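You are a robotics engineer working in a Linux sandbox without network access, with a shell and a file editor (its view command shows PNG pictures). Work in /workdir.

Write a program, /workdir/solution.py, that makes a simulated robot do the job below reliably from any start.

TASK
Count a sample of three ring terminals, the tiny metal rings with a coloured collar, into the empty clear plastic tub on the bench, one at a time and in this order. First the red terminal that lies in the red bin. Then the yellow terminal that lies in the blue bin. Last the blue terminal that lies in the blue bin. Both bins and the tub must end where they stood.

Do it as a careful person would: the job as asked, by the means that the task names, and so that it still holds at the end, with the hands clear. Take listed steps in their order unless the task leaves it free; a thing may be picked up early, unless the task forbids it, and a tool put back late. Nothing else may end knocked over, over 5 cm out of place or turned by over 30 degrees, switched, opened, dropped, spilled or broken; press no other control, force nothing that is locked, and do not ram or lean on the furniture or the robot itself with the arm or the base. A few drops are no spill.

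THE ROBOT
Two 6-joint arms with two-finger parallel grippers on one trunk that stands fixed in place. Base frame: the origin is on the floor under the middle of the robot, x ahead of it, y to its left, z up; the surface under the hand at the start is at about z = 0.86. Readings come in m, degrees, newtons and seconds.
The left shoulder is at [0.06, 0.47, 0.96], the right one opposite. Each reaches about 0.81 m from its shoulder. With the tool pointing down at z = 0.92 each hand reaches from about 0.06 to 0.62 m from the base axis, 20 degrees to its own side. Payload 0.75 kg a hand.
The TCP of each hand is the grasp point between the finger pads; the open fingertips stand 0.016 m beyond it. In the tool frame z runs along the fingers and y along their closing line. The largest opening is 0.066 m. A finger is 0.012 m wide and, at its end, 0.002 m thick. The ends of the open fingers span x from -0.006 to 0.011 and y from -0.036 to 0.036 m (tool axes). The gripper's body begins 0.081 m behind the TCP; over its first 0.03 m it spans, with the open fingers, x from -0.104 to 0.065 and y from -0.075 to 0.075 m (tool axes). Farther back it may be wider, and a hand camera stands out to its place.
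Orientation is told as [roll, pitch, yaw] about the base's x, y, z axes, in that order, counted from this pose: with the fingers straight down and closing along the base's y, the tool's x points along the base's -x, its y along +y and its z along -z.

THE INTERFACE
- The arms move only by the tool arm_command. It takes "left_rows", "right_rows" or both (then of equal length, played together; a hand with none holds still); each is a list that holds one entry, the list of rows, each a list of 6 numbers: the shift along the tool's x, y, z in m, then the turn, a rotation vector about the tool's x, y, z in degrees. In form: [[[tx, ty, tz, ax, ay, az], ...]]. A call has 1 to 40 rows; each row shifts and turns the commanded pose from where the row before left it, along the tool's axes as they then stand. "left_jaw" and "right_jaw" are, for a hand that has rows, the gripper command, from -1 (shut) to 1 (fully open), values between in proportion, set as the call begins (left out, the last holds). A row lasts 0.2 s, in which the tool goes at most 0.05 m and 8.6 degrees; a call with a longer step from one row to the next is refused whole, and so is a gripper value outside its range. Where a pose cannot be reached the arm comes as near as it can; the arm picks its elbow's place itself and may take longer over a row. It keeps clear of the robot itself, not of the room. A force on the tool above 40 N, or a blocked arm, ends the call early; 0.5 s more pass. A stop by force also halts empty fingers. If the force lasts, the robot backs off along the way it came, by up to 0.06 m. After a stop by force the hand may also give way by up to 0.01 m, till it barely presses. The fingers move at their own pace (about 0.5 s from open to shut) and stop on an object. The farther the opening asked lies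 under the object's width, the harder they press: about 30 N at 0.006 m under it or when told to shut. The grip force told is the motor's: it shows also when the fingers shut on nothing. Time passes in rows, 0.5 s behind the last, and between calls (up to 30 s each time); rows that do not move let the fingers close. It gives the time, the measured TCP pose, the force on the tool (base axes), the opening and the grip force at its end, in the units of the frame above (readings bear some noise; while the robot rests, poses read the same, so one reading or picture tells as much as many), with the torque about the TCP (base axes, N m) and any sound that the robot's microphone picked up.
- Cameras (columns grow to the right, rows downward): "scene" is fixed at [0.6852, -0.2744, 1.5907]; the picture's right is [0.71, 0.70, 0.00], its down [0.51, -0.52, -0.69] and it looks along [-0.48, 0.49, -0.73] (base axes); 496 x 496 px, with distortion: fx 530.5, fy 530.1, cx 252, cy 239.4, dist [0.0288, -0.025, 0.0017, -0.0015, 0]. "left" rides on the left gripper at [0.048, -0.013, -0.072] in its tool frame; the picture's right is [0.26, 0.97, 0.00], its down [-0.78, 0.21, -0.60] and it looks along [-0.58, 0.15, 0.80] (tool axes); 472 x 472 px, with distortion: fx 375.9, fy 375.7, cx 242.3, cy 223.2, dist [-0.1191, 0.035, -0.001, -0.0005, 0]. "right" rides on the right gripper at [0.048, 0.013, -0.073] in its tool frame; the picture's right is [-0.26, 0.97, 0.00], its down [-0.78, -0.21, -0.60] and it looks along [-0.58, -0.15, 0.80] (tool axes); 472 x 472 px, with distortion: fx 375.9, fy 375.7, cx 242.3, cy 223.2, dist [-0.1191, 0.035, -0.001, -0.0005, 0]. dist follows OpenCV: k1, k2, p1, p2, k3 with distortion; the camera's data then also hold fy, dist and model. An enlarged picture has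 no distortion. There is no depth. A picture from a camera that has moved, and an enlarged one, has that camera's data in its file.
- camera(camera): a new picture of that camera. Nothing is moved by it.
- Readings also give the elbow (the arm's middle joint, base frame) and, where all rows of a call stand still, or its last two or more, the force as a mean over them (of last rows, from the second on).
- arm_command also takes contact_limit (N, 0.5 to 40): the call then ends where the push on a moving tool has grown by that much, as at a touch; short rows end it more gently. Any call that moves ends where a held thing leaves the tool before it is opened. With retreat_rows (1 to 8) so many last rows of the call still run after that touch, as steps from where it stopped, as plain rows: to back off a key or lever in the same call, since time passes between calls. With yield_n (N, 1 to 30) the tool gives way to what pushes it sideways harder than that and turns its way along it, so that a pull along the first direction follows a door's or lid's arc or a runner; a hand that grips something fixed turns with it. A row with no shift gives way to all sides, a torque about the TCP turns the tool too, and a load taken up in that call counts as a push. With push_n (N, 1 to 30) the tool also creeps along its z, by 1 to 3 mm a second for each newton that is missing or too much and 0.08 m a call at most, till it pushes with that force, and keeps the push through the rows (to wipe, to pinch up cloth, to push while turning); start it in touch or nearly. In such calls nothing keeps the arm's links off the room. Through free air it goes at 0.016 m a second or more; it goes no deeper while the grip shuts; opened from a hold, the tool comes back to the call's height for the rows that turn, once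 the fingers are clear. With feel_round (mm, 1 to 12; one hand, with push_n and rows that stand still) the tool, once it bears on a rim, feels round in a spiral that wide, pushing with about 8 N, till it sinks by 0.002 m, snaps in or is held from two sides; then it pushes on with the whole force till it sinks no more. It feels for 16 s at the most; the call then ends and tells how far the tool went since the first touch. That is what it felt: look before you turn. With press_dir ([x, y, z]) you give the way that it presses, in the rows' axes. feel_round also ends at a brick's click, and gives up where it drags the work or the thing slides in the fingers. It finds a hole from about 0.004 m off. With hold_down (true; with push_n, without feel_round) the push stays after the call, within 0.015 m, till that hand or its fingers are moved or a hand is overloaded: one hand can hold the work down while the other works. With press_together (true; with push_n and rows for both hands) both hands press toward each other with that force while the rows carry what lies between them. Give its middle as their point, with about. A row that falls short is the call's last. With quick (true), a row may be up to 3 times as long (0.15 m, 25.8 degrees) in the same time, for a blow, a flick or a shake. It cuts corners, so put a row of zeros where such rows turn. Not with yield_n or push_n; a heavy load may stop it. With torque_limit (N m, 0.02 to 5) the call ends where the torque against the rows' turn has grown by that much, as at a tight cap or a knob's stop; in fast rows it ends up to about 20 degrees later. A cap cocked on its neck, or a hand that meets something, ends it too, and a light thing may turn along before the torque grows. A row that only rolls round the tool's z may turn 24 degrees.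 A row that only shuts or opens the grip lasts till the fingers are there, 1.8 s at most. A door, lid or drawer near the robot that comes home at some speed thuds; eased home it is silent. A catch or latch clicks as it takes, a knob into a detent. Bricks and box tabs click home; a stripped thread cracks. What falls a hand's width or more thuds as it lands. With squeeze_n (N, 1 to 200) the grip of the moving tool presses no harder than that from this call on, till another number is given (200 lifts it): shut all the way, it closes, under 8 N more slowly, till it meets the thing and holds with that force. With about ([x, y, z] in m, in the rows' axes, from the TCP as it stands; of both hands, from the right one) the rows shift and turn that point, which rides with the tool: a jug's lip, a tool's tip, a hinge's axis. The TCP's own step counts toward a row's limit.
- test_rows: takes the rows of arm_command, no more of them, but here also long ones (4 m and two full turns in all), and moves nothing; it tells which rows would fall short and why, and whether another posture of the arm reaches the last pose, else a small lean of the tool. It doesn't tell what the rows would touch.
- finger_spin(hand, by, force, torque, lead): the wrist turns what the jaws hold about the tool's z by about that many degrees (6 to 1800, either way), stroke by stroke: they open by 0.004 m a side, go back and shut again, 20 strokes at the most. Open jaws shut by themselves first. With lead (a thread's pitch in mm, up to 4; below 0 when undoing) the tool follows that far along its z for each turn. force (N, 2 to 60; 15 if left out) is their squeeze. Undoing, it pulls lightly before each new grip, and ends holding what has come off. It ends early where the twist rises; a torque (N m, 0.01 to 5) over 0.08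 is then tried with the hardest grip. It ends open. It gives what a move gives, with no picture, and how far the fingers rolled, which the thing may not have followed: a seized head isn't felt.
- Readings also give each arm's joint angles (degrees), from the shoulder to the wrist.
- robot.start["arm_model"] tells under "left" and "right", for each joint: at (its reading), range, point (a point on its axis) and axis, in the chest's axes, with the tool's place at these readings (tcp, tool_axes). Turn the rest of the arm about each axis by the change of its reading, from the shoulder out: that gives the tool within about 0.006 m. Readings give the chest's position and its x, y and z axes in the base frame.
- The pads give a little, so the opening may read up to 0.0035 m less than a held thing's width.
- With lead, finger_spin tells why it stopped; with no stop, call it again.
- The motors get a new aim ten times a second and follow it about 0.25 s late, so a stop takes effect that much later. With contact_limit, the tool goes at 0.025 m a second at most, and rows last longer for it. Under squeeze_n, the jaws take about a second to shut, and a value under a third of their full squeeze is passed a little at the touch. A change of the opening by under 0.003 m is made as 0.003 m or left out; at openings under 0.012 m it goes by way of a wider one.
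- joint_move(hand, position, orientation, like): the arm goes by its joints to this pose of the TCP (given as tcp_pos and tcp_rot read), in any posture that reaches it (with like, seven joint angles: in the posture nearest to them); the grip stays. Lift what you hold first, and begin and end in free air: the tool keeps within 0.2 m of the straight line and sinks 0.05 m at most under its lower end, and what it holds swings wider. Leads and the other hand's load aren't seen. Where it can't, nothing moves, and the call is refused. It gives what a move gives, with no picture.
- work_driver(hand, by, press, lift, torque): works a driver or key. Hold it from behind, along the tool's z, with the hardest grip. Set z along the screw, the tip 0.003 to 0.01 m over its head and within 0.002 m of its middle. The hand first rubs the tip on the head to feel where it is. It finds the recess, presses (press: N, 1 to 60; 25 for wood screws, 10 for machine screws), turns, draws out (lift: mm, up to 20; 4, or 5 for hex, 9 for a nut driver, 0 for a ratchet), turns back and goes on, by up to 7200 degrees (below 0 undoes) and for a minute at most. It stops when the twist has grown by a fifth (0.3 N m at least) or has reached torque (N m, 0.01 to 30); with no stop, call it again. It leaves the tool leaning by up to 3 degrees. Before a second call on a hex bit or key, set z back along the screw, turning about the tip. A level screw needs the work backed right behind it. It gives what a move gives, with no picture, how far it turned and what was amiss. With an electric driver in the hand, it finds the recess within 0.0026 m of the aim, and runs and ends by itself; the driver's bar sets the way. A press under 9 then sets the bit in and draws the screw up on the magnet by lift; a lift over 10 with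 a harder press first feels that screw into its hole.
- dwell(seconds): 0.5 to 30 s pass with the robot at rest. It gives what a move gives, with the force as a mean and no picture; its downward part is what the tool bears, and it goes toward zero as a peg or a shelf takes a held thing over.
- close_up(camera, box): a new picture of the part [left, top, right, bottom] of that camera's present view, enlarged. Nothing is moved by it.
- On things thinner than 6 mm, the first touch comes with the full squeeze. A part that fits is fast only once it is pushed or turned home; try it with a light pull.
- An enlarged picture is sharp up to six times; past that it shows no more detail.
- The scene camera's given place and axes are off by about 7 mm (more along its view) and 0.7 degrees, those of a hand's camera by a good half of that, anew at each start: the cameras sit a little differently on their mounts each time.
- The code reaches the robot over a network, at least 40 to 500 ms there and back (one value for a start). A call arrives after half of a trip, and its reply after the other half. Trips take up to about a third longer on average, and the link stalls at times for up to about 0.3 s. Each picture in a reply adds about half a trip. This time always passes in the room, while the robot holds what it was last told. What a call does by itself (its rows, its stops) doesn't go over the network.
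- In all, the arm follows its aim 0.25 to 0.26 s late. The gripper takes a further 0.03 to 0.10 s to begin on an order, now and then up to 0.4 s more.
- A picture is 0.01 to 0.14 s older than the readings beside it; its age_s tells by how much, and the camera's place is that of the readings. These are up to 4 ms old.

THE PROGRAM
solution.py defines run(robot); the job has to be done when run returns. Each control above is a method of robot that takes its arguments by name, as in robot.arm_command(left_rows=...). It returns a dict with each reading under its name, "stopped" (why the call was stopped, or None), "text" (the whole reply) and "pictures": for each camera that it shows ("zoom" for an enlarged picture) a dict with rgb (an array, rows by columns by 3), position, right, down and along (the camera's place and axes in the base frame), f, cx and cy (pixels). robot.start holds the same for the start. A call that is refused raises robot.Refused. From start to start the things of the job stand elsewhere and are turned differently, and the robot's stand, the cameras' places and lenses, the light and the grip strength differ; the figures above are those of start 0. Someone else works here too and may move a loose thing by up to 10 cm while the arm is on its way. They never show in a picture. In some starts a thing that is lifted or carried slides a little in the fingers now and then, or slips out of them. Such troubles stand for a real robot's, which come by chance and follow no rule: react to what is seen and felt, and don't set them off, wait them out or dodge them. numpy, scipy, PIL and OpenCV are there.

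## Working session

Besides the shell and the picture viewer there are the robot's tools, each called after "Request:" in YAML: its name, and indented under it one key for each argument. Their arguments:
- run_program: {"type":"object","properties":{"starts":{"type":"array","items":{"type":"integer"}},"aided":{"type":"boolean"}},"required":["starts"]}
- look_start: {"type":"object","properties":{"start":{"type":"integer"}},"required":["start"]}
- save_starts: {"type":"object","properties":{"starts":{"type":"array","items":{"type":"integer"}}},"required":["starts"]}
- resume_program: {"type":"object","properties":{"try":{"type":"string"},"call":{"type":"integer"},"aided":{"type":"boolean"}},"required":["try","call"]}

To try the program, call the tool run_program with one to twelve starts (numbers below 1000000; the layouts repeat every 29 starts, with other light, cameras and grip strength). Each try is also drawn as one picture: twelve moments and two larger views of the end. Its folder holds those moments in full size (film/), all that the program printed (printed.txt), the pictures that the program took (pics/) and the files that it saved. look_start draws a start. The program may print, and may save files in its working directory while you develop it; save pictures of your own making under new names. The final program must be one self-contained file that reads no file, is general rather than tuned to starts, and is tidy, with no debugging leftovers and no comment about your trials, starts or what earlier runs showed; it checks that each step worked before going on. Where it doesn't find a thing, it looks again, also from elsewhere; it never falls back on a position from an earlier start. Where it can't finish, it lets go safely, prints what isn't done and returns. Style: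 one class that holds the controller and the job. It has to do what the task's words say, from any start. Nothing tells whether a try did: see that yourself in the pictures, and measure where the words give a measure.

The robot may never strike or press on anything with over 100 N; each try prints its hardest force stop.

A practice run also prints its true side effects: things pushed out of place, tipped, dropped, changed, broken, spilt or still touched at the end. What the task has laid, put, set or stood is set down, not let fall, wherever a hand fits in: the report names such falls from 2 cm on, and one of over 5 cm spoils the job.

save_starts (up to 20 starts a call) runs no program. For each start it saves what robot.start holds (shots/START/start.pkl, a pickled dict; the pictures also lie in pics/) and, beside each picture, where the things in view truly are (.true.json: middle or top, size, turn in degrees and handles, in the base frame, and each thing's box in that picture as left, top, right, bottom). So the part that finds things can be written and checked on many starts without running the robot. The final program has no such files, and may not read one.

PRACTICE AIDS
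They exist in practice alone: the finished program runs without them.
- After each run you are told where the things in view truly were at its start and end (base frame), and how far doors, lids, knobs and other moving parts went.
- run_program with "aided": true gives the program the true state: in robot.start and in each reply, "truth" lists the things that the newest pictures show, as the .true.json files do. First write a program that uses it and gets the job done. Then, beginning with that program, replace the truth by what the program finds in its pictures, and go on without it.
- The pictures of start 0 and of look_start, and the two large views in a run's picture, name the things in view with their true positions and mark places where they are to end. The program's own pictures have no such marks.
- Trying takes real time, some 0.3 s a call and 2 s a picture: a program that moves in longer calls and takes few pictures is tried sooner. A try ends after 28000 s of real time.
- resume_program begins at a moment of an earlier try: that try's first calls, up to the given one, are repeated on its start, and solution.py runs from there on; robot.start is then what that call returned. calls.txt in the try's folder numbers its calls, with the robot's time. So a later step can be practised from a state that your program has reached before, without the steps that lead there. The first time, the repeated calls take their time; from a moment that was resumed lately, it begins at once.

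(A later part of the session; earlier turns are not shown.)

```bash
cd /workdir; cat dev/control.py
```

```text
# ---------------------------------------------------------------------------------- room for the hand
# A pose is [x, y, z, yaw, lean about x, lean about y] of the middle between the fingertips.

SHAPES = {"blue bin": BINS["blue"], "red bin": BINS["red"], "tub": TUB}
BIN_WALLS = SimpleNamespace(floor=np.array([85, 67]) * MM, rim=np.array([86, 71]) * MM, outer=np.array([97, 77]) * MM,
                            offset=-2.5 * MM, corner=3 * MM, height=90 * MM, front=52 * MM)
TUB_WALLS = SimpleNamespace(floor=np.array([67, 31.5]) * MM, rim=np.array([75.5, 39.5]) * MM,
                            outer=np.array([81, 45]) * MM, offset=0, corner=19 * MM, height=61 * MM, front=61 * MM)
WALLS = {"red bin": BIN_WALLS, "blue bin": BIN_WALLS, "tub": TUB_WALLS}
BIN_CORNERS = np.array(list(itertools.product((-94, 94), (-74, 74), (0, 90)))) * MM
TERMINAL_CORNERS = np.array([[-8, -3, 0], [-8, 3, 0], [23, -5, 0], [23, 5, 0]]) * MM
WRIST = 0.216                               # the wrist lies so far behind the tips,
ARM, REACH = 0.606, 0.58                    # and so far from the shoulder at full stretch, and at most in use
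BACKS = np.arange(10, 100, 10) * MM
LEANS = np.array([[0, 0]] + [size * DEG * heading(way * DEG)[:2]
                             for size in range(3, 40, 3) for way in range(0, 360, 15)])


def tool_axes(pose):
    return turn([*pose[4:], 0]) @ turn(pose[3] * UP) @ TOOL_DOWN


def backed_off(pose, distance):
    return np.r_[pose[:3] - distance * tool_axes(pose)[:, 2], pose[3:]]


def finger_points(opening, side):
    """The corners of one finger's sections, tool frame."""
    return np.array([[[x, side * (opening / 2 + y), z] for x in (x0, x1) for y in (y0, y1)]
                     for z, x0, x1, y0, y1 in FINGER])


def hand_points(hand, opening):
    """Points along the hand's lower edges, their way in and the camera's line of sight, from the tips in tool axes."""
    points = []
    for side in (1, -1):
        sections = finger_points(opening, side)[:, 1::2]
        points += [np.linspace(a, b, 3, endpoint=False).reshape(-1, 3) for a, b in zip(sections, sections[1:])]
    camera = -13 * hand.side
    for x0, x1, y0, y1, z in np.array([[-19, 19, -76, 76, -75], [43, 65, camera - 12, camera + 12, -70],
                                       [-106, -35, -26, 26, -99]]) * MM:
        points += [np.linspace([x, y0, z], [x, y1, z], int((y1 - y0) / 0.02) + 2) for x in (x0, x1)]
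        points.append(np.array([[x, y, z - back] for x in (x0, x1) for y in (y0, y1) for back in BACKS]))
    points.append(np.linspace(TIP, np.array([48, camera, -72]) * MM, 8))
    return np.concatenate(points) - TIP


def overhang(name, thing, points, inside):
    """How far points lie outside a container's inner face, or, where inside is false, its outer face."""
    walls, local = WALLS[name], to_local(thing, points)
    level = np.clip(local[..., 2:] / walls.height, 0, 1)
    half = walls.floor + level * (walls.rim - walls.floor) if inside else walls.outer
    beyond = np.abs(local[..., :2] - [walls.offset, 0]) - half + walls.corner
    return np.linalg.norm(np.maximum(beyond, 0), axis=-1) + np.minimum(beyond.max(-1), 0) - walls.corner


def clearance(name, thing, points, inside):
    """The least gap between a container's walls and each set of points that works inside or outside it.

    Heights are surer than sideways places, so a gap over the rim counts for more.
    """
    walls, local = WALLS[name], to_local(thing, points)
    low = (local[..., 0] < -0.07) & (np.abs(local[..., 1]) < 0.055)
    above = local[..., 2] - np.where(low, walls.front, walls.height)
    return np.maximum(2.5 * above, overhang(name, thing, points, inside) * (-1 if inside else 1)).min(-1)


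def stretch(hand, tips, axes):
    return np.linalg.norm(tips - WRIST * axes[:, 2] @ hand.twist - hand.shoulder, axis=-1)


def roll(hand, pose):
    """The turn of the wrist's last joint that a pose asks for."""
    axes = hand.twist.T @ tool_axes(pose)
    arm = pose[:3] - WRIST * axes[:, 2] - hand.shoulder
    forearm = turn(np.arccos(min(np.linalg.norm(arm) / ARM, 1)) * unit(np.cross(UP, arm))) @ arm
    return np.arctan2(*-(forearm @ axes)[1::-1])


def aim(hand, target, sight=np.zeros(3)):
    """The pose in which target's point lies at sight from the tips, leaning outward as far as reach demands."""
    outward = np.cross(unit((target[:3] - hand.shoulder) * [1, 1, 0]), UP)[:2]
    for extra in np.arange(0, 45) * DEG:
        pose = np.r_[target[:4], target[4:] + extra * outward]
        pose[:3] -= tool_axes(pose) @ sight
        if stretch(hand, pose[:3], tool_axes(pose)) < REACH:
            break
    return pose


# ---------------------------------------------------------------------------------- the job

JOB = (("red", "red bin"), ("yellow", "blue bin"), ("blue", "blue bin"))
CARRY_Z = BENCH_Z + 0.125
APPROACH = 0.125                            # the straight way in, along the fingers
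SQUEEZE = 7                                 # newtons
PLAY = 7 * MM                               # by which the fingers open to let go

OPEN_SIGHT = np.array([-0.07, 0, 0.19])     # where the camera sees best with open fingers, from the tips
SHUT_SIGHT = np.array([-0.025, 0, 0.135])   # and with shut ones
# Shifts of the aim and turns of the hand, by which a camera sees into every corner of a bin.
GLANCES = [(np.array([x, y, 0]) * MM, yaw * DEG)
           for x, y, yaw in ((0, 0, 0), (-45, -40, -100), (-45, 40, 100), (30, 25, 40), (30, -25, -40), (-10, 0, 0))]
BENCH_SPOTS = [np.array([x, y, BENCH_Z]) for x in (0.26, 0.42) for y in np.arange(-0.36, 0.5, 0.14)]

# Ways to grip a collar: the hand's turns from the terminal's heading and the places for the tips in the terminal's
# frame (the best first), the collar's width that way, the opening, and the cost of choosing it.
ACROSS = (np.array([0, 10, -10, 20, -20]) * DEG, np.outer([2.5, 5, 0, -2.5, -5], [MM, 0, 0]), 6.2 * MM)
ALONG = (np.array([90, 95, 85]) * DEG, np.zeros((1, 3)), 15.7 * MM)
Grip = namedtuple("Grip", "turns spots width opening cost")
GRIPS = (Grip(*ACROSS, 18 * MM, 0), Grip(*ACROSS, 13 * MM, 3), Grip(*ALONG, 27 * MM, 5), Grip(*ALONG, 22 * MM, 8))


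class TerminalCounter:
    """Moves the arms, looks through the cameras and counts the terminals into the tub."""

    def __init__(self, robot):
        self.robot, self.state = robot, robot.start
        self.hands = [SimpleNamespace(
            name=name, side=side, shoulder=np.array(robot.start["chest position"]) + [0.06, 0.47 * side, 0],
            twist=np.eye(3), mount=SimpleNamespace(shift=np.zeros(3), skew=np.eye(3), quality=0),
            gauged=False, parked=False, source=None)
            for name, side in (("left", 1), ("right", -1))]
        self.things = {}                    # the bins and the tub, as last seen
        self.counted = {}                   # the terminals in the tub, by colour, in the tub's frame
        self.misses = []                    # container, spot and the hand's yaw of each grasp that came to nothing
        self.dump, self.truths, self.logfile = [], [], open('log.txt', 'w')  #DBG

    def log(self, *words, end="\n"):  #DBG
        print("%.0f" % self.state["t"], *(np.round(w, 1) if isinstance(w, (float, np.ndarray, np.floating)) else w for w in words), end=end, file=self.logfile, flush=True)  #DBG

    # ------------------------------------------------------------------------------ moving

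    def read_axes(self, hand):
        return Rotation.from_euler("xyz", self.state[hand.name + "_tcp_rot"], degrees=True).as_matrix() @ TOOL_DOWN

    def pose(self, hand):
        """The hand's pose as read, with its axes put right by the twist that its camera has shown."""
        read = self.read_axes(hand)
        axes = hand.twist @ read
        sine = np.cross(-UP, axes[:, 2])
        lean = unit(sine) * np.arctan2(np.linalg.norm(sine), -axes[2, 2])
        level = turn(-lean) @ axes @ TOOL_DOWN
        return np.r_[self.state[hand.name + "_tcp_pos"] + read @ TIP, np.arctan2(level[1, 0], level[0, 0]), lean[:2]]

    def opening(self, hand):
        return self.state[hand.name + "_gripper_width"]

    def holding(self, hand):
        return 3 * MM < self.opening(hand) < 20 * MM and self.state[hand.name + "_finger_force"] > SQUEEZE / 2

    def send(self, hand, rows, opening=None):
        orders = {hand.name + "_rows": [np.asarray(rows, float).tolist()]}
        if opening is not None:
            orders[hand.name + "_jaw"] = 2 * opening / FULL_OPENING - 1
        self.state, hand.parked = self.robot.arm_command(squeeze_n=SQUEEZE, **orders), False
        if self.state["stopped"] or "reach" in self.state["text"]: self.log("STOP", np.array(self.state[hand.name + "_force"]), self.pose(hand)[:3] / MM, (self.state["stopped"] or "")[:90], "" if self.state["stopped"] else self.state["text"][:150].replace("\n", " "))  #DBG
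        return not self.state["stopped"]

    def grip(self, hand, opening):
        self.send(hand, np.zeros((3, 6)), opening)

    def nudge(self, hand, shift):
        self.send(hand, [[*shift @ self.read_axes(hand), 0, 0, 0]])

    def move(self, hand, goal):
        """Moves by the difference between goal and the pose as read; false if the move was cut short."""
        start = self.pose(hand)
        way = goal - start
        way[3] = wrap(way[3])
        way[3] += 2 * np.pi * round((roll(hand, goal) - roll(hand, start) - way[3]) / (2 * np.pi))
        count = int(max(np.linalg.norm(way[:3]) / 0.025, np.linalg.norm(way[3:]) / (6 * DEG))) + 1
        poses = start + np.linspace(0, 1, count + 1)[:, None] * way
        axes = [hand.twist.T @ tool_axes(pose) for pose in poses]
        centres = [pose[:3] - frame @ TIP for pose, frame in zip(poses, axes)]
        rows = [np.r_[(centres[k + 1] - centres[k]) @ axes[k],
                      Rotation.from_matrix(axes[k].T @ axes[k + 1]).as_rotvec(degrees=True)] for k in range(count)]
        return all(self.send(hand, rows[k:k + 40]) for k in range(0, count, 40))

    def reach(self, hand, goal, tolerance, sinking=False):
        """Moves again and again, as friction holds the arm back, till it is within tolerance of goal.

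        A sinking hand never turns back up, since the arm would then lose its next steps down in the friction.
        """
        goal = aim(hand, goal)
        for _ in range(4):
            pose = self.pose(hand)
            goal[2] = min(goal[2], pose[2]) if sinking else goal[2]
            if np.linalg.norm((goal - pose)[:3]) < tolerance and np.linalg.norm(wrap(goal - pose)[3:]) < 3 * DEG:
                break
            if not self.move(hand, goal):
                return False
        return True

    def rise(self, hand):
        """Draws the hand back along its fingers to carrying height, at first in short steps that keep the line."""
        pose = self.pose(hand)
        for _ in range(8):
            if self.pose(hand)[2] < BENCH_Z + 0.03:
                self.move(hand, backed_off(pose, self.pose(hand)[2] - pose[2]) + np.r_[8 * MM * UP, 0, 0, 0])
        height = CARRY_Z - pose[2]
        return height < 0.012 or self.reach(hand, backed_off(pose, height / -tool_axes(pose)[2, 2]), 0.012)

    def travel(self, hand, goal):
        """Goes over the rims of the bins to a pose at carrying height or above."""
        return self.rise(hand) and self.reach(hand, np.r_[goal[:2], max(goal[2], CARRY_Z), goal[3:]], 0.012)

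    def park(self, hand):
        if not hand.parked:
            self.travel(hand, np.r_[hand.shoulder[:2] + [0.19, 0.04 * hand.side], BENCH_Z + 0.21, 0, 0, 0])
            hand.parked = True

    def lower(self, hand, goal):
        """Creeps down to goal; true if the tips have come to bear on something before it."""
        held_back, friction = 0, max(self.state[hand.name + "_force"][2], 5)
        for _ in range(30):
            miss = goal - self.pose(hand)[:3]
            if miss[2] > -0.5 * MM:
                break
            step = np.clip(miss * [0.5, 0.5, 1] if held_back < MM else miss * UP, -2 * MM, 2 * MM)
            self.nudge(hand, step)
            held_back = max(held_back + miss[2] - step[2] + self.pose(hand)[2] - goal[2], 0)
            print("(%.1f %.1f %.1f %.1f %.0f)" % (*(self.pose(hand)[:3] - goal) / MM, held_back / MM, self.state[hand.name + "_force"][2]), end="", file=self.logfile)  #DBG
            if held_back > 0.022 or (held_back > 2 * MM and self.state[hand.name + "_force"][2] > friction + 4):
                return True
        return False

    # ------------------------------------------------------------------------------ looking

    def hand_view(self, hand, picture):
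        """A view from a hand's camera, with its mount and the hand's twist put right and the fingers masked."""
        view, read, centre = make_view(picture), self.read_axes(hand), np.array(self.state[hand.name + "_tcp_pos"])
        if hand.mount.quality < 0.5 and self.opening(hand) > 0.9 * FULL_OPENING and "dist" in picture:
            own = SimpleNamespace(**{**vars(view), "origin": (view.origin - centre) @ read, "axes": read.T @ view.axes})
            hand.mount = max(hand.mount, fit_mount(own, self.opening(hand)), key=lambda mount: mount.quality)
            self.log("mount", hand.name, hand.mount.shift / MM, hand.mount.quality * 100)  #DBG
        view.origin, view.axes = view.origin + read @ hand.mount.shift, read @ hand.mount.skew @ read.T @ view.axes
        for side in (1, -1):
            blank(view, centre + finger_points(self.opening(hand), side).reshape(-1, 3) @ read.T)
        view.pivot = centre + read @ TIP
        tilt_view(view, hand.twist)
        self.dump.append((self.state["t"], hand.name, dict(vars(view), rgb=picture["rgb"], free=view.free.astype(np.uint8)), self.pose(hand), {k: dict(vars(v)) for k, v in self.things.items()}))  #DBG
        self.truths.append(getattr(self, 'truth', None))  #DBG
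        return view

    def look(self, hand):
        reply = self.robot.camera(camera=hand.name)
        self.truth = reply.get("truth")  #DBG
        return self.hand_view(hand, reply["pictures"][hand.name])

    def look_at(self, spot, hand=None, yaw=0):
        """Looks down on a spot of the bench with a hand, by default the nearer one; an empty hand opens for it."""
        hand = hand or min(self.hands, key=lambda each: np.linalg.norm(each.shoulder - spot))
        for other in self.hands:
            if other is not hand:
                self.park(other)
        sight = SHUT_SIGHT if self.holding(hand) else OPEN_SIGHT
        self.travel(hand, aim(hand, np.r_[min(spot[0], self.limit() - 0.05), spot[1], BENCH_Z, yaw, 0, 0], sight))
        if not self.holding(hand) and self.opening(hand) < 0.9 * FULL_OPENING:
            self.grip(hand, FULL_OPENING)
        return hand, self.look(hand)

    def locate(self, hand, view, name):
        """Finds a container anew in a hand's view, and with it how the hand is truly turned.

        The faint tub tells little about that, so there the twist that a bin has shown counts for more.
< truncated lines 269-282 >
...t + swing @ (found.place - view.pivot),
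                                            yaw=known.yaw + (drift if moved else 0), seer=hand)
        self.log("locate", name, hand.name[0], self.things[name].place / MM, "moved", (self.things[name].place - known.place) / MM, "drift", drift / DEG, "twist", Rotation.from_matrix(hand.twist).as_rotvec(degrees=True), "s", round(found.score), found.seen)  #DBG
        return True

    def survey(self, names):
        """Finds containers: where the scene camera suggests or anywhere on the bench, till a hand's camera agrees."""
        for hand in self.hands:
            self.park(hand)
        view = make_view(self.robot.camera(camera="scene")["pictures"]["scene"])
        for name in names:
            fits = detect(view, SHAPES[name], [self.limit() - 0.2, 0.05, BENCH_Z], [0.15, 0.48], 6, 0.012, 0.7 * DEG)
            guesses = [(at_height(view, as_seen(view, each, np.zeros(3)), BENCH_Z), each.yaw) for each in fits[:2]]
            for place, yaw in guesses + [(spot, 0) for spot in BENCH_SPOTS]:
                self.log("scene", name, place / MM, yaw / DEG, [round(f.score) for f in fits])  #DBG
                self.things[name] = SimpleNamespace(place=place, yaw=yaw, seer=None)
                if self.locate(*self.look_at(place), name):
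                    break
            else:
                raise RuntimeError(f"found no {name}")
            blank(view, to_world(self.things[name], BIN_CORNERS))

    def limit(self):
        """How far ahead the work area ends: other things stand behind the bins."""
        return max((thing.place[0] for name, thing in self.things.items() if name != "tub"), default=0.45) + 0.11

    def scan(self, hand, view, spot):
        """The terminals about a spot. A container on the spot is located anew, and bins beside it are masked."""
        within = self.container_of(spot)
        if within:
            self.locate(hand, view, within)
        for name, thing in self.things.items():
            if name not in (within, "tub"):
                blank(view, to_world(thing, BIN_CORNERS))
        found = find_terminals(view, np.r_[spot[:2], BENCH_Z + FLOOR], 0.11, 10)
        for each in found:
            name = self.container_of(each.place)
            each.place = at_height(view, each.place, self.things[name].place[2] + FLOOR if name else BENCH_Z)
        self.log("scan", hand.name[0], spot[:2] / MM, *("%s %s %.0f r%.0f q%.0f%s" % (t.colour, np.round(t.place / MM), t.yaw / DEG, t.shape.rolled / DEG, t.quality * 100, "" if t.clear else "?") for t in found if self.in_sight(view, t.place)))  #DBG
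        return [each for each in found if each.place[0] < self.limit() and self.in_sight(view, each.place)]

    def in_sight(self, view, place):
        """False for a place that lies in a bin's wall or behind it."""
        ray = np.linspace(place, at_height(view, place, BENCH_Z + BIN_WALLS.height), 10)
        return all(clearance(name, thing, ray, name == self.container_of(place)) > 2 * MM
                   for name, thing in self.things.items() if name != "tub")

    def find(self, colour, near, hand=None, yaw=0):
        """Looks for a terminal at near, then ever farther off; gives it with the hand that saw it.

        In a bin of its own colour a terminal may be faint, so later looks accept a faint one that is untried.
        """
        within = self.container_of(near)
        near = self.things[within].place if within else near
        places = [thing.place for thing in self.things.values()] + BENCH_SPOTS
        places.sort(key=lambda place: np.linalg.norm(place - near) - 0.1 * (self.container_of(place) is not None))
        looks = [(near, hand, yaw)] + [(near + shift, None, turned) for shift, turned in GLANCES[1:]]
        looks += [(place + shift, None, turned) for shift, turned in GLANCES[:3] for place in places]
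        for count, (spot, hand, yaw) in enumerate(looks):
            hand, view = self.look_at(spot, hand, yaw)
            for each in self.scan(hand, view, spot):
                tries = 4 if each.clear else count > 2 and self.container_of(each.place) == colour + " bin"
                if each.colour == colour and len(self.tried(each)) < tries:
                    return hand, each
        raise RuntimeError(f"found no {colour} terminal that can be taken")

    def tried(self, terminal):
        """The hand's yaws in the grasps that have failed at this place."""
        name, place = self.address(terminal.place)
        return [yaw for other, spot, yaw in self.misses if other == name and np.linalg.norm(spot - place) < 10 * MM]

    def address(self, place):
        """A place as its container and the spot in it, which stay the same when the container is shifted."""
        name = self.container_of(place)
        return name, (to_local(self.things[name], place) if name else place)[:2]

    def container_of(self, place):
        return next((name for name, thing in self.things.items() if overhang(name, thing, place, True) < MM), None)

    # ------------------------------------------------------------------------------ planning

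    def plan(self, hand, spots, yaws, opening, load, cost, ample):
        """The best pose that puts the lowest point of the hand and its load at a spot; gaps count up to ample."""
        best = SimpleNamespace(score=-np.inf, gap=-np.inf, pose=np.r_[spots[0], yaws[0], 0, 0])
        points, within = np.r_[hand_points(hand, opening), load], self.container_of(spots.mean(0))
        for lean, yaw in itertools.product(LEANS, yaws):
            pose = np.r_[spots.mean(0), yaw, lean]
            axes = tool_axes(pose)
            turned = points @ axes.T
            tips = spots + COLLAR * UP - (COLLAR + turned[:, 2].min()) * axes[:, 2] / axes[2, 2]
            tips[:, :2] += np.clip(12 * axes[2, 0], -5, 5) * MM * axes[:2, 0]      # a pitched tip grips with its low corner
            score = -cost(yaw, axes) - 0.12 * np.linalg.norm(lean) / DEG
            hopeful = (stretch(hand, tips, axes) < REACH) & (score + ample / MM > best.score)
            if not hopeful.any():
                continue
            wound = max(abs(roll(hand, backed_off(pose, distance))) for distance in (0, APPROACH))
            if wound > 165 * DEG:
                continue
            tips = tips[hopeful]
            gaps = np.min([clearance(name, thing, tips[:, None] + turned, name == within)
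                           - 8 * MM * (thing.seer is not hand and name != within)
                           for name, thing in self.things.items()], 0)
            score = score[hopeful] - 0.5 * wound + np.minimum(gaps, ample) / MM + 2 * np.minimum(gaps / MM - 4, 0)
            k = score.argmax()
            if score[k] > best.score:
                best = SimpleNamespace(score=score[k], gap=gaps[k], pose=np.r_[tips[k], yaw, lean])
        return best

    def plan_grasp(self, hand, terminal):
        """How to grip a collar: square to it, with both tips as low as the walls allow, and not as failed before."""
        def plan_with(grip):
            def cost(yaw, axes):
                raised = abs(axes[2, 1]) * (grip.opening / 2 + FINGER[0, 4]) / MM
                return (grip.cost + 0.5 * np.linalg.norm(grip.spots - grip.spots[0], axis=1) / MM
                        + raised + 1.5 * raised ** 2 + 0.2 * abs(wrap(yaw - terminal.yaw, np.pi / 2)) / DEG
                        + 5 * sum(abs(wrap(yaw - other)) < 45 * DEG for other in tried))

            yaws = terminal.yaw + np.r_[grip.turns, grip.turns + np.pi]
            plan = self.plan(hand, to_world(terminal, grip.spots), yaws, grip.opening, np.empty((0, 3)), cost, 10 * MM)
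            return SimpleNamespace(grip=grip, **vars(plan))

        tried = self.tried(terminal)
        usable = [grip for grip in GRIPS if not (grip.turns[0] and terminal.shape.rolled)]
        return max(map(plan_with, usable), key=lambda plan: plan.score)

    def plan_release(self, hand, load):
        """Where to set the load down: low in the tub, clear of its walls and of what lies in it already."""
        tub = self.things["tub"]
        spots = np.array(list(itertools.product(range(-40, 41, 10), range(-21, 22, 3), (2, 7, 12)))) * MM
        crowding = sum(np.maximum(20 - np.abs(spots[:, 0] - other[0]) / MM, 0) for other in self.counted.values())
        world = to_world(tub, spots + FLOOR * UP)
        distance = np.linalg.norm(world - hand.shoulder, axis=1)
        cost = 0.4 * crowding + 40 * (distance - distance.min()) + 0.25 * spots[:, 2] / MM + 60 * np.abs(spots[:, 0])
        return self.plan(hand, world, tub.yaw + np.array([90, -90]) * DEG, self.opening(hand) + PLAY, load,
                         lambda yaw, axes: cost, 14 * MM)

    # ------------------------------------------------------------------------------ steps

    def pick(self, hand, terminal, plan):
        """Goes down on a terminal by sight and grips its collar; gives its corners in the hand, or None."""
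        pose = plan.pose
        self.log("grasp", to_local(self.things[self.container_of(terminal.place) or "tub"], pose[:3]) / MM, wrap(pose[3] - terminal.yaw) / DEG, pose[3:] / DEG, "gap", plan.gap / MM, "open", plan.grip.opening / MM, "score", plan.score)  #DBG
        if plan.gap < -8 * MM or not self.travel(hand, backed_off(pose, APPROACH)):
            return None
        self.grip(hand, plan.grip.opening)
        for distance, trust in np.array([[110, 0], [55, 4], [20, 5]]) * MM:     # only close looks tell the height
            if not self.reach(hand, backed_off(pose, distance), 1.5 * MM + 0.08 * distance, sinking=True):
                return None
            seen = follow(self.look(hand), terminal, 6 * MM + 0.15 * distance, trust)
            if not seen:
                self.log("lost sight at", distance / MM)  #DBG
                return None
            self.log("  h", (self.pose(hand)[2] - pose[2]) / MM, "shift", (seen.place - terminal.place) / MM, wrap(seen.yaw - terminal.yaw) / DEG, "r", seen.shape.rolled / DEG, "q", round(seen.quality * 100), seen.seen)  #DBG
            pose, terminal = pose + np.r_[seen.place - terminal.place, wrap(seen.yaw - terminal.yaw, np.pi), 0, 0], seen
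        self.move(hand, pose + np.r_[10 * MM * UP, 0, 0, 0])
        # Level tips are eased off the floor, or they would drag the bin; leaning ones have to stay down.
        if self.lower(hand, pose[:3] - 6 * MM * UP):
            self.nudge(hand, np.interp(np.linalg.norm(pose[4:]) / DEG, [6, 20], [8, 0]) * MM * UP)
        self.log("  at", (self.pose(hand) - pose)[:3] / MM, wrap(self.pose(hand) - pose)[3:] / DEG, end="")  #DBG
        self.grip(hand, 0)
        self.log("  grip", self.opening(hand) / MM)  #DBG
        if not self.holding(hand) or abs(self.opening(hand) - plan.grip.width) > 1.5 * MM:
            self.grip(hand, plan.grip.opening)
            return None
        hand.source = self.pose(hand)
        return (to_world(terminal, TERMINAL_CORNERS) - pose[:3]) @ tool_axes(hand.source)

    def set_down(self, hand, pose):
        """Lowers what the hand holds to a pose and lets go; false if the way down was cut short."""
        if not self.travel(hand, backed_off(pose, APPROACH)):
            return False
        for distance in np.array([85, 45, 12]) * MM:
            if not self.reach(hand, backed_off(pose, distance), 2 * MM + 0.04 * distance, sinking=True):
                return False
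        if self.lower(hand, pose[:3]):
            self.nudge(hand, 8 * MM * UP)
        self.log("  at", (self.pose(hand) - pose)[:3] / MM, wrap(self.pose(hand) - pose)[3:] / DEG)  #DBG
        if self.pose(hand)[2] > pose[2] + 0.02:
            return False
        self.grip(hand, self.opening(hand) + PLAY)
        return True

    def put(self, hand, load):
        """Carries what the hand holds into the tub and sets it down; false if it is lost on the way."""
        for _ in range(4):
            _, view = self.look_at(self.things["tub"].place, hand, self.plan_release(hand, load).pose[3])
            if self.holding(hand) and self.locate(hand, view, "tub"):
                plan = self.plan_release(hand, load)
                self.log("release", to_local(self.things["tub"], plan.pose[:3]) / MM, plan.pose[3:] / DEG, "gap", plan.gap / MM)  #DBG
                if plan.gap > -4 * MM and self.set_down(hand, plan.pose):
                    return True
            elif self.holding(hand):
                self.survey(["tub"])
            if not self.holding(hand):
                return False
        raise RuntimeError("found no way into the tub")

    def prepare_stray(self, terminal):
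        """For a terminal on the bench: the hand that gets at it best, after it has seen the containers nearby."""
        hand = max(self.hands, key=lambda each: self.plan_grasp(each, terminal).score)
        for thing in list(self.things.values()):
            if thing.seer is not hand and np.linalg.norm(thing.place - terminal.place) < 0.2:
                self.scan(*self.look_at(thing.place, hand), thing.place)
        return hand

    def count(self, colour, home):
        """Brings one terminal from its bin into the tub, till it is seen lying there."""
        near, hand, yaw = self.things[home].place, None, 0
        for _ in range(12):
            hand, terminal = self.find(colour, near, hand, yaw)
            if not self.container_of(terminal.place):
                hand, terminal = self.find(colour, terminal.place, self.prepare_stray(terminal))
            within = self.container_of(terminal.place)
            if within == "tub":
                self.counted[colour] = to_local(self.things["tub"], terminal.place)
                return
            plan = self.plan_grasp(hand, terminal)
            load = self.pick(hand, terminal, plan)
            if load is None:
                self.misses.append((*self.address(terminal.place), plan.pose[3]))
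                near, yaw = terminal.place, 0
            elif self.put(hand, load):
                near, yaw = self.things["tub"].place, self.pose(hand)[3]
            else:
                near, yaw = np.r_[self.pose(hand)[:2], BENCH_Z], 0
        raise RuntimeError(f"could not bring the {colour} terminal into the tub")

    def run(self):
        try:
            self.survey(SHAPES)
            for colour, home in JOB:
                self.count(colour, home)
        except (RuntimeError, self.robot.Refused) as trouble:
            left = ", ".join(colour for colour, _ in JOB if colour not in self.counted)
            print(f"Not done: {trouble}. Terminals not in the tub: {left}.")
        else:
            print("The red, the yellow and the blue terminal are in the tub.")
        for hand in self.hands:
            if self.holding(hand):
                self.set_down(hand, hand.source)
            self.park(hand)
        import pickle; pickle.dump(self.dump, open("dump.pkl", "wb")); pickle.dump(self.truths, open("truths.pkl", "wb"))  #DBG


def run(robot):
    TerminalCounter(robot).run()
```

```bash
cd /workdir; cat dev/vision.py
```

```text
"""Counts a red, a yellow and a blue ring terminal from their bins into the clear tub.

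Bins, tub and terminals are found by matching their outlines to the pictures. The same fits
tell how each hand truly stands, so the last centimetres of every approach are steered by sight.
Lengths are in metres and angles in radians, unless a name or a comment says otherwise.
"""
import itertools
from collections import namedtuple
from types import SimpleNamespace

import cv2
import numpy as np
from scipy.optimize import least_squares
from scipy.spatial.transform import Rotation

MM, DEG = 1e-3, np.pi / 180
UP = np.array([0.0, 0.0, 1.0])
BENCH_Z = 0.86
FLOOR = 4 * MM                              # floor of a bin or the tub, over the bench
TOOL_DOWN = np.diag([-1.0, 1.0, -1.0])
TIP = np.array([3.5, 0, 16]) * MM           # middle between the fingertips, tool frame
FULL_OPENING = 66 * MM
COLOURS = ("red", "yellow", "blue")
COLLAR = 3.25 * MM                          # height of a lying collar's axis

# Sections of one finger in the tool frame: z, x from, x to, y from, y to (beyond half the opening).
FINGER = np.array([[16, -1.3, 8.4, 0, 2.2], [-8, -10, 13.5, 2.4, 12.5], [-25, -17, 21, 4, 21],
                   [-40, -23, 27, 5.5, 26], [-52, -25, 30, 7, 27], [-74, -19, 20, 7, 27]]) * MM


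# ---------------------------------------------------------------------------------- geometry

def turn(vector):
    return cv2.Rodrigues(np.asarray(vector, float))[0]


def wrap(angle, period=2 * np.pi):
    return (angle + period / 2) % period - period / 2


def heading(angle):
    return np.array([np.cos(angle), np.sin(angle), 0.0])


def unit(vector):
    return vector / (np.linalg.norm(vector, axis=-1, keepdims=True) + 1e-12)


def chain(points):
    """The segments that join a run of points."""
    points = np.asarray(points, float)
    return np.stack([points[:-1], points[1:]], 1)


def line(start, end, pieces):
    return chain(np.linspace(start, end, pieces + 1))


def arc(centre, first, second, start, end, pieces):
    angle = np.linspace(start, end, pieces + 1)[:, None] * DEG
    return chain(centre + np.cos(angle) * first + np.sin(angle) * second)


def to_world(thing, points):
    return np.asarray(points) @ turn(thing.yaw * UP).T + thing.place


def to_local(thing, points):
    return (np.asarray(points) - thing.place) @ turn(thing.yaw * UP)


# ---------------------------------------------------------------------------------- pictures

def make_view(picture):
    left, _, right = np.linalg.svd(np.array([picture["right"], picture["down"], picture["along"]], float).T)
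    origin = np.array(picture["position"], float)
    return SimpleNamespace(
        rgb=cv2.GaussianBlur(picture["rgb"].astype(np.float32), (0, 0), 0.7),
        origin=origin, axes=left @ right, pivot=origin, dist=picture.get("dist", [0] * 5),
        focal=np.array([picture["f"], picture.get("fy", picture["f"])]),
        centre=np.array([picture["cx"], picture["cy"]]),
        free=np.ones(picture["rgb"].shape[:2], np.float32))


def project(view, points):
    seen = (points - view.origin) @ view.axes
    depth = np.maximum(seen[..., 2], 1e-3)
    x, y = seen[..., 0] / depth, seen[..., 1] / depth
    k1, k2, p1, p2, k3 = view.dist
    r2 = np.minimum(x * x + y * y, 1.2)
    gain = 1 + r2 * (k1 + r2 * (k2 + r2 * k3))
    u = x * gain + 2 * p1 * x * y + p2 * (r2 + 2 * x * x)
    v = y * gain + 2 * p2 * x * y + p1 * (r2 + 2 * y * y)
    return np.clip(np.stack([u, v], -1) * view.focal + view.centre, -1e4, 1e4)


def pixels_per_metre(view, points):
    return view.focal[0] / np.maximum((points - view.origin) @ view.axes[:, 2], 0.02)


def at_height(view, point, z):
    """Where the line of sight through a point meets the level z."""
    ray = point - view.origin
    return view.origin + ray * (z - view.origin[2]) / min(ray[2], -1e-3)


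def sample(image, pixels):
    flat = pixels.reshape(len(pixels), -1, 2).astype(np.float32)
    values = cv2.remap(image, flat, None, cv2.INTER_LINEAR, borderMode=cv2.BORDER_CONSTANT)
    return values.reshape(pixels.shape[:-1] + image.shape[2:])


def as_seen(view, thing, points):
    """Points of a fitted thing, placed where the view that it was fitted to shows them."""
    return (to_world(thing, points) - view.pivot) @ turn(thing.tilt) + view.pivot


def tilt_view(view, rotation):
    view.origin, view.axes = view.pivot + rotation @ (view.origin - view.pivot), rotation @ view.axes


def blank(view, points):
    """Marks the part of a view that lies behind these points as hidden."""
    hull = cv2.convexHull(project(view, points).astype(np.int32))
    cv2.fillConvexPoly(view.free, hull, 0)
    cv2.polylines(view.free, [hull], True, 0, 4)


def tint(rgb, colour):
    """How strongly a pixel is of a colour: near 0 for grey, towards 1 for the pure colour."""
    red, green, blue = np.moveaxis(rgb, -1, 0)
    high, low = {"red": (red, np.maximum(green, 2 * green - blue)),
                 "yellow": (np.minimum(red, green), blue), "blue": (blue, red)}[colour]
    return (high - low) / (high + low + 30)


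def step(before, _, after):
    return after - before


def edge(before, _, after):
    return np.sqrt(np.square(after - before).sum(-1))


def ridge(before, middle, after):
    """A bright line; a slight step between its sides counts as well, but not a strong one."""
    rise = np.abs(after - before)
    return middle - np.maximum(before, after) + 0.7 * rise * np.exp(-rise / 0.1)


def belief(contrast, shape):
    contrast = np.maximum(contrast, 0)
    return np.square(contrast / (contrast + shape.faint))


# ---------------------------------------------------------------------------------- shapes
# An outline is a list of segments in the thing's own frame, as seen from an eye in that frame.

def bin_outline(eye):
    """The silhouette of a bin whose low wall lies towards -x."""
    signs = ((-1, -1), (1, -1), (1, 1), (-1, 1))
    corners = np.array([[sx * x, sy * y, z] for x, y, z in ((92.4, 73.9, 90), (89.9, 70.2, 0)) for sx, sy in signs]
                       + [[-94, -60, 50.5], [-94, 60, 50.5]]) * MM
    rays = corners[:8] - eye
    shadow = rays[:, :2] / np.maximum(-rays[:, 2:], 5 * MM)
    hull = cv2.convexHull(shadow.astype(np.float32), returnPoints=False)[:, 0]
    sides = [{(3, 0): (9, 8)}.get(side, side) for side in zip(hull, np.roll(hull, -1))]
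    return np.concatenate([chain(np.linspace(corners[a], corners[b], 19)[1:-1])[::1 if abs(a - b) != 4 else 3]
                           for a, b in sides])


def tub_outline(_):
    """The bright lines along the rim and round the floor."""
    parts = []
    for long, short, radius, z in np.array([[78, 42.1, 21.5, 60], [67.5, 32, 17, 7.5]]) * MM:
        for k, (sx, sy) in enumerate(((1, 1), (-1, 1), (-1, -1), (1, -1))):
            centre = np.array([sx * (long - radius), sy * (short - radius), z])
            parts.append(arc(centre, radius * heading(0), radius * heading(90 * DEG), 90 * k, 90 * k + 90, 4))
            start = parts[-1][-1, 1]
            parts.append(line(start, start * ([-1, 1, 1], [1, -1, 1])[k % 2], (10, 4)[k % 2]))
    return np.concatenate(parts)


def terminal_outline(eye, rolled):
    """Collar, neck and ring; the origin lies under the collar's middle and the ring towards +x."""
    radius, half, ring, outer, inner, neck = np.array([3.1, 8, 19.05, 5.95, 3.25, 2.5]) * MM
    along, across, middle = heading(0), heading(90 * DEG), COLLAR * UP
    away = unit((middle - eye) * [0, 1, 1])
    side = np.cross(along, away)
    plastic, metal = [], [arc(ring * along, outer * along, outer * across, -145, 145, 14),
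                          arc(ring * along, inner * along, inner * across, 0, 360, 10)]
    for sign in (1, -1):
        flank, end = middle + sign * radius * side, middle + sign * half * along
        plastic.append(line(flank - 0.85 * half * along, flank + 0.85 * half * along, 7))
        plastic.append(arc(end, radius * side, radius * away * np.sign(sign * (eye - end)[0]), 35, 145, 3))
        metal.append(line([half + 2 * MM, sign * neck, 0], [ring - outer, sign * neck, 0], 2))
    edge_on = abs(away @ turn([rolled, 0, 0])[:, 2]) < 0.35
    return np.concatenate([*plastic, on_plate(np.concatenate(metal), rolled)[::3 if edge_on else 1]])


def on_plate(points, rolled):
    """Points of a terminal's metal plate, when it is rolled so far about its collar."""
    return (points - 2.45 * MM * UP) @ turn([rolled, 0, 0]).T + COLLAR * UP


def fingertip_outline(opening):
    """The silhouette of both fingers' ends as the hand's own camera sees it, tool frame."""
    finger = np.concatenate([line([13.3, 12.4, -8], [8.8, 3, 14], 8), line([7, 0, 16], [0.2, 0, 16], 3),
                             line([-1.9, 0.2, 14], [-9.85, 2.4, -8], 8)]) * MM + [0, opening / 2, 0]
    return np.concatenate([finger[:, ::-1], finger * [1, -1, 1]])


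def bin_shape(colour):
    return SimpleNamespace(
        outline=bin_outline, image=lambda rgb: tint(rgb, colour), contrast=step, faint=0.06, probe=2 * MM,
        cell=3 * MM, slack=2, radius=0.125, yaws=np.arange(-90, 90, 5) * DEG, chance=0.15, apart=0.012,
        reaches=np.array([16, 10, 6, 4]) * MM, accept=0.35, least=24)


def terminal_shape(rolled):
    return SimpleNamespace(
        outline=lambda eye: terminal_outline(eye, rolled), rolled=rolled, image=lambda rgb: np.log(rgb + 25),
        contrast=edge, faint=0.12, probe=0.4 * MM, cell=0.5 * MM, slack=1, radius=0.027,
        yaws=np.arange(0, 360, 7.5) * DEG, chance=0.2, apart=0.008, reaches=np.array([1.8, 1.2, 0.8, 0.6]) * MM,
        accept=0.28, least=24)


BINS = {colour: bin_shape(colour) for colour in ("red", "blue")}
TUB = SimpleNamespace(
    outline=tub_outline, image=lambda rgb: np.log(rgb.mean(-1) + 20), contrast=ridge, faint=0.014, probe=3 * MM,
    cell=1.5 * MM, slack=2, radius=0.09, yaws=np.arange(0, 180, 5) * DEG, chance=0.2, apart=0.008,
    reaches=np.array([8, 5, 3, 2]) * MM, accept=0.2, least=24)
TERMINALS = [terminal_shape(rolled * DEG) for rolled in (0, 138, -138)]     # flat, or on its back and ring's edge
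FINGERTIPS = SimpleNamespace(image=lambda rgb: np.log(rgb.max(-1) + 30), contrast=step, faint=0.2, probe=0)


# ---------------------------------------------------------------------------------- matching

def normals(ends):
    return unit((ends[..., 1, :] - ends[..., 0, :])[..., ::-1] * [1, -1])


def match(view, image, shape, ends, scale, reach):
    """For each projected segment, the best line of contrast within reach on either side of it."""
    middle, normal = ends.mean(1), normals(ends)
    steps = np.linspace(-1, 1, 2 * int(np.clip(2 * reach * scale.max(), 4, 20)) + 1)
    offsets = (np.maximum(reach * scale, 1.2)[:, None] * steps)
    spots = (middle[:, None, None] + offsets[..., None, None] * normal[:, None, None]
             + np.array([[-0.33], [0], [0.33]]) * (ends[:, 1] - ends[:, 0])[:, None, None])
    probe = (np.maximum(shape.probe * scale, 1.3)[:, None] * normal)[:, None, None]
    free = np.minimum(sample(view.free, spots - probe), sample(view.free, spots + probe)).min(2) > 0.9
    contrast = shape.contrast(*(sample(image, spots + k * probe).mean(2) for k in (-1, 0, 1)))
    before, here, after = contrast[:, :-2], contrast[:, 1:-1], contrast[:, 2:]
    weights = belief(here, shape) * ((here >= before) & (here >= after) & free[:, :-2] & free[:, 2:])
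    best = np.arange(len(ends)), (weights * np.exp(-2 * steps[1:-1] ** 2)).argmax(1)
    vertex = 0.5 * (after - before)[best] / np.maximum((2 * here - before - after)[best], 1e-6)
    shift = offsets[:, 1:-1][best] + np.clip(vertex, -0.5, 0.5) * (offsets[:, 1] - offsets[:, 0])
    return SimpleNamespace(points=middle + shift[:, None] * normal, normal=normal, weight=weights[best],
                           visible=free[:, len(steps) // 2], width=offsets[:, -1])


def align(view, image, shape, draw, scale, start, prior, spread, reaches):
    """Adjusts the parameters of draw, which gives projected segments, till they lie on the picture's lines."""
    values = np.array(start, float)
    for reach in reaches:
        found = match(view, image, shape, draw(values), scale, reach)
        gain = np.sqrt(found.weight) * 4 / found.width

        def misfit(trial):
            gaps = ((draw(trial).mean(1) - found.points) * found.normal).sum(1) * gain
            return np.r_[np.sign(gaps) * np.sqrt(np.log1p(gaps ** 2)), (trial - prior) / spread]

        values = least_squares(misfit, values, method="lm", x_scale=spread, xtol=1e-4, ftol=1e-4, max_nfev=60).x
    return values, match(view, image, shape, draw(values), scale, reaches[-1])


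def fit(view, image, shape, place, yaw, z_spread, tilt_spread):
    """Refines a thing's pose, together with the tilt by which the view's own pose is off."""
    def posed(values):
        world = outline @ turn(values[3] * UP).T + values[:3]
        return (world - view.pivot) @ turn([*values[4:], 0]) + view.pivot

    start = np.r_[place, yaw, 0, 0]
    outline = shape.outline((view.origin - place) @ turn(yaw * UP))
    spread = np.array([0.03, 0.03, z_spread, 0.3, tilt_spread, tilt_spread])
    values, found = align(view, image, shape, lambda trial: project(view, posed(trial)),
                          pixels_per_metre(view, posed(start).mean(1)), start, start, spread, shape.reaches)
    seen = int(found.visible.sum())
    surprise = np.square((values - start) / spread)[[2, 4, 5]].sum()
    total = (found.weight * found.visible).sum()
    return SimpleNamespace(shape=shape, place=values[:3], yaw=wrap(values[3]), tilt=np.r_[values[4:], 0], seen=seen,
                           quality=total / max(seen, 1), score=total - shape.chance * seen - 0.5 * surprise)


def search(view, image, shape, centre, span, count):
    """The most likely places and yaws of a thing standing at centre's height, within span of it."""
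    margin, half = int(shape.radius / shape.cell) + 1, np.ceil(np.ones(2) * span / shape.cell / 2).astype(int) * 2
    xs, ys = (centre[k] + shape.cell * np.arange(-half[k] - margin, half[k] + margin + 1) for k in (0, 1))
    grid = np.stack([*np.meshgrid(xs, ys), np.full((len(ys), len(xs)), centre[2])], -1).astype(np.float32)
    cell_pixels = shape.cell * pixels_per_metre(view, centre)
    smooth = cv2.GaussianBlur(image, (0, 0), max(0.4 * cell_pixels, 0.1))
    probe = max(shape.probe / shape.cell, 1.3 / cell_pixels, 1)
    disc = cv2.getStructuringElement(cv2.MORPH_ELLIPSE, (2 * shape.slack + 1,) * 2)
    levels, maps = {}, {}

    def shifted(plane, by):
        return cv2.warpAffine(plane, np.c_[np.eye(2), -by], plane.shape[1::-1])

    def evidence(level, sector):
        if level not in levels:
            pixels = project(view, grid + level * 3 * MM * UP)
            free = cv2.erode(sample(view.free, pixels), np.ones((2 * int(probe) + 3,) * 2))
            levels[level] = sample(smooth, pixels), (free > 0.9).astype(np.float32)
        if (level, sector) not in maps:
            plane, free = levels[level]
            along = heading(sector * 22.5 * DEG)[:2]
            across = along[::-1] * [-1, 1]
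            plane = (plane + shifted(plane, probe * along) + shifted(plane, -probe * along)) / 3
            sides, ends = ((shifted(plane, -probe * way), plane, shifted(plane, probe * way)) for way in (across, along))
            contrast = shape.contrast(*sides) - np.maximum(shape.contrast(*ends), 0)
            maps[level, sector] = (cv2.dilate(belief(contrast, shape) * free, disc) - shape.chance) * free
        return maps[level, sector]

    scores = np.zeros((len(shape.yaws), half[1] + 1, half[0] + 1), np.float32)
    for total, yaw in zip(scores, shape.yaws):
        for start, end in shape.outline((view.origin - centre) @ turn(yaw * UP)) @ turn(yaw * UP).T:
            if abs(end[2] - start[2]) > np.hypot(*(end - start)[:2]):
                continue
            sector = round(np.arctan2(*(end - start)[1::-1]) / (22.5 * DEG)) % (16 if shape.contrast is step else 8)
            column, row = np.round((start + end)[:2] / 2 / shape.cell).astype(int) + margin
            total += evidence(round((start[2] + end[2]) / (6 * MM)), sector)[
                row:row + 2 * half[1] + 1:2, column:column + 2 * half[0] + 1:2]
    best, peaks = scores.max(0), []
    if shape.contrast is edge:              # a terminal, which can lie only where the picture has colour
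        collars = sample(view.rgb, project(view, grid[margin:-margin:2, margin:-margin:2] + COLLAR * UP))
        best *= cv2.dilate(np.max([tint(collars, colour) for colour in COLOURS], 0), np.ones((3, 3))) > 0.2
    while len(peaks) < count and best.max() > 0:
        row, column = np.unravel_index(best.argmax(), best.shape)
        peaks.append((grid[margin + 2 * row, margin + 2 * column].astype(float), shape.yaws[scores[:, row, column].argmax()]))
        cv2.circle(best, (int(column), int(row)), round(shape.apart / shape.cell / 2), 0, -1)
    return peaks


def detect(view, shape, centre, span, count, z_spread, tilt_spread):
    """Accepted fits of a shape within span of centre, the best first."""
    image = shape.image(view.rgb)
    fits = [fit(view, image, shape, place, yaw, z_spread, tilt_spread)
            for place, yaw in search(view, image, shape, np.asarray(centre, float), span, count)]
    return sorted((f for f in fits if f.quality > shape.accept and f.seen >= shape.least), key=lambda f: -f.score)


def collar_colour(view, terminal):
    """The colour of a fitted terminal's collar or None, and whether it stands out clearly with a metal ring."""
    def colours(points):
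        pixels = project(view, as_seen(view, terminal, points))
        return sample(view.rgb, pixels)[:, sample(view.free, pixels).min(0) > 0.9]

    def prominence(band):
        one, middle, other = np.log(band + 25)
        return np.median(((middle - one) * (middle - other)).sum(-1)) if len(middle) > 3 else 0

    def collar(offsets):
        return colours(np.array([[[x, y, 3.3] for x in range(-6, 7)] for y in offsets]) * MM)

    ring = [[[19, 0, 0] + r * heading(a * DEG) for a in range(-135, 136, 15)] for r in (1, 4.6, 8.5)]
    ring = on_plate(np.array(ring) * MM, terminal.shape.rolled)
    plastic, metal = collar((-2, -1, 0, 1, 2)), colours(ring[1:2])
    if min(plastic.shape[1], metal.shape[1]) < 4:
        return None, False
    plastic, metal = (np.median(part, 1).mean(0) for part in (plastic, metal))
    colour = max(COLOURS, key=lambda name: tint(plastic, name))
    distinct = (prominence(collar((-5.5, 0, 5.5))) > 0.2
                or (prominence(colours(ring)) > 0.1 and terminal.quality > 0.47))
    strength = tint(plastic, colour)
    return colour if strength > 0.2 else None, distinct and strength > tint(metal, colour) + 0.08


def find_terminals(view, centre, span, count):
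    """The terminals that a hand's view shows within span of centre, the clearest first."""
    fits = [each for shape in TERMINALS for each in detect(view, shape, centre, span, count, 5 * MM, 2 * DEG)]
    for each in fits:
        each.colour, each.clear = collar_colour(view, each)
    found, taken = [], np.empty((0, 2))
    for each in sorted(fits, key=lambda each: abs(each.shape.rolled) - each.score - 5 * each.clear):
        parts = project(view, as_seen(view, each, np.array([[0, 0, 3], [10, 0, 2], [19, 0, 1]]) * MM))
        apart = np.linalg.norm(taken[:, None] - parts, axis=-1) / pixels_per_metre(view, each.place)
        if each.colour and np.all(apart > 5.5 * MM):
            each.place = as_seen(view, each, np.zeros(3))
            found.append(each)
            taken = np.r_[taken, parts]
    return found


def follow(view, terminal, span, trust):
    """A known terminal as a closer view shows it, at most span to the side and trust up or down; or None."""
    def merit(each):
        return each.score + 4 * (each.shape is terminal.shape) + 4 * np.cos(each.yaw - terminal.yaw)

    fits = [each for shape in TERMINALS for each in detect(view, shape, terminal.place, span, 3, 5 * MM, 2 * DEG)
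            if abs(wrap(each.yaw - terminal.yaw, np.pi)) < 20 * DEG and collar_colour(view, each)[0] == terminal.colour]
    if not fits:
        return None
    seen = max(fits, key=merit)
    place = as_seen(view, seen, np.zeros(3))
    seen.place = at_height(view, place, np.clip(place[2], terminal.place[2] - trust, terminal.place[2] + trust))
    seen.colour = terminal.colour
    return seen


def fit_mount(view, opening):
    """From a view in the tool frame: the camera's shift and turn that put the fingertips where they are seen."""
    image, outline = FINGERTIPS.image(view.rgb), fingertip_outline(opening)
    shifts = np.stack(np.meshgrid(*[np.arange(-15, 16, 1.5) * MM] * 3), -1).reshape(-1, 3)
    ends = project(view, outline[None, ::2] - shifts[:, None, None])
    middles, probes = ends.mean(2), 6 * normals(ends)
    darker = np.clip(sample(image, middles + probes) - sample(image, middles - probes), -0.5, 0.5).mean(1)
    values, found = align(
        view, image, FINGERTIPS,
        lambda trial: project(view, (outline - view.origin - trial[:3]) @ turn(trial[3:]) + view.origin),
        pixels_per_metre(view, outline.mean(1)), np.r_[shifts[darker.argmax()], 0, 0, 0], np.zeros(6),
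        np.repeat([5 * MM, 0.5 * DEG], 3), np.array([2.5, 1.2, 0.7]) * MM)
    return SimpleNamespace(shift=values[:3], skew=turn(values[3:]), quality=found.weight.mean())
```

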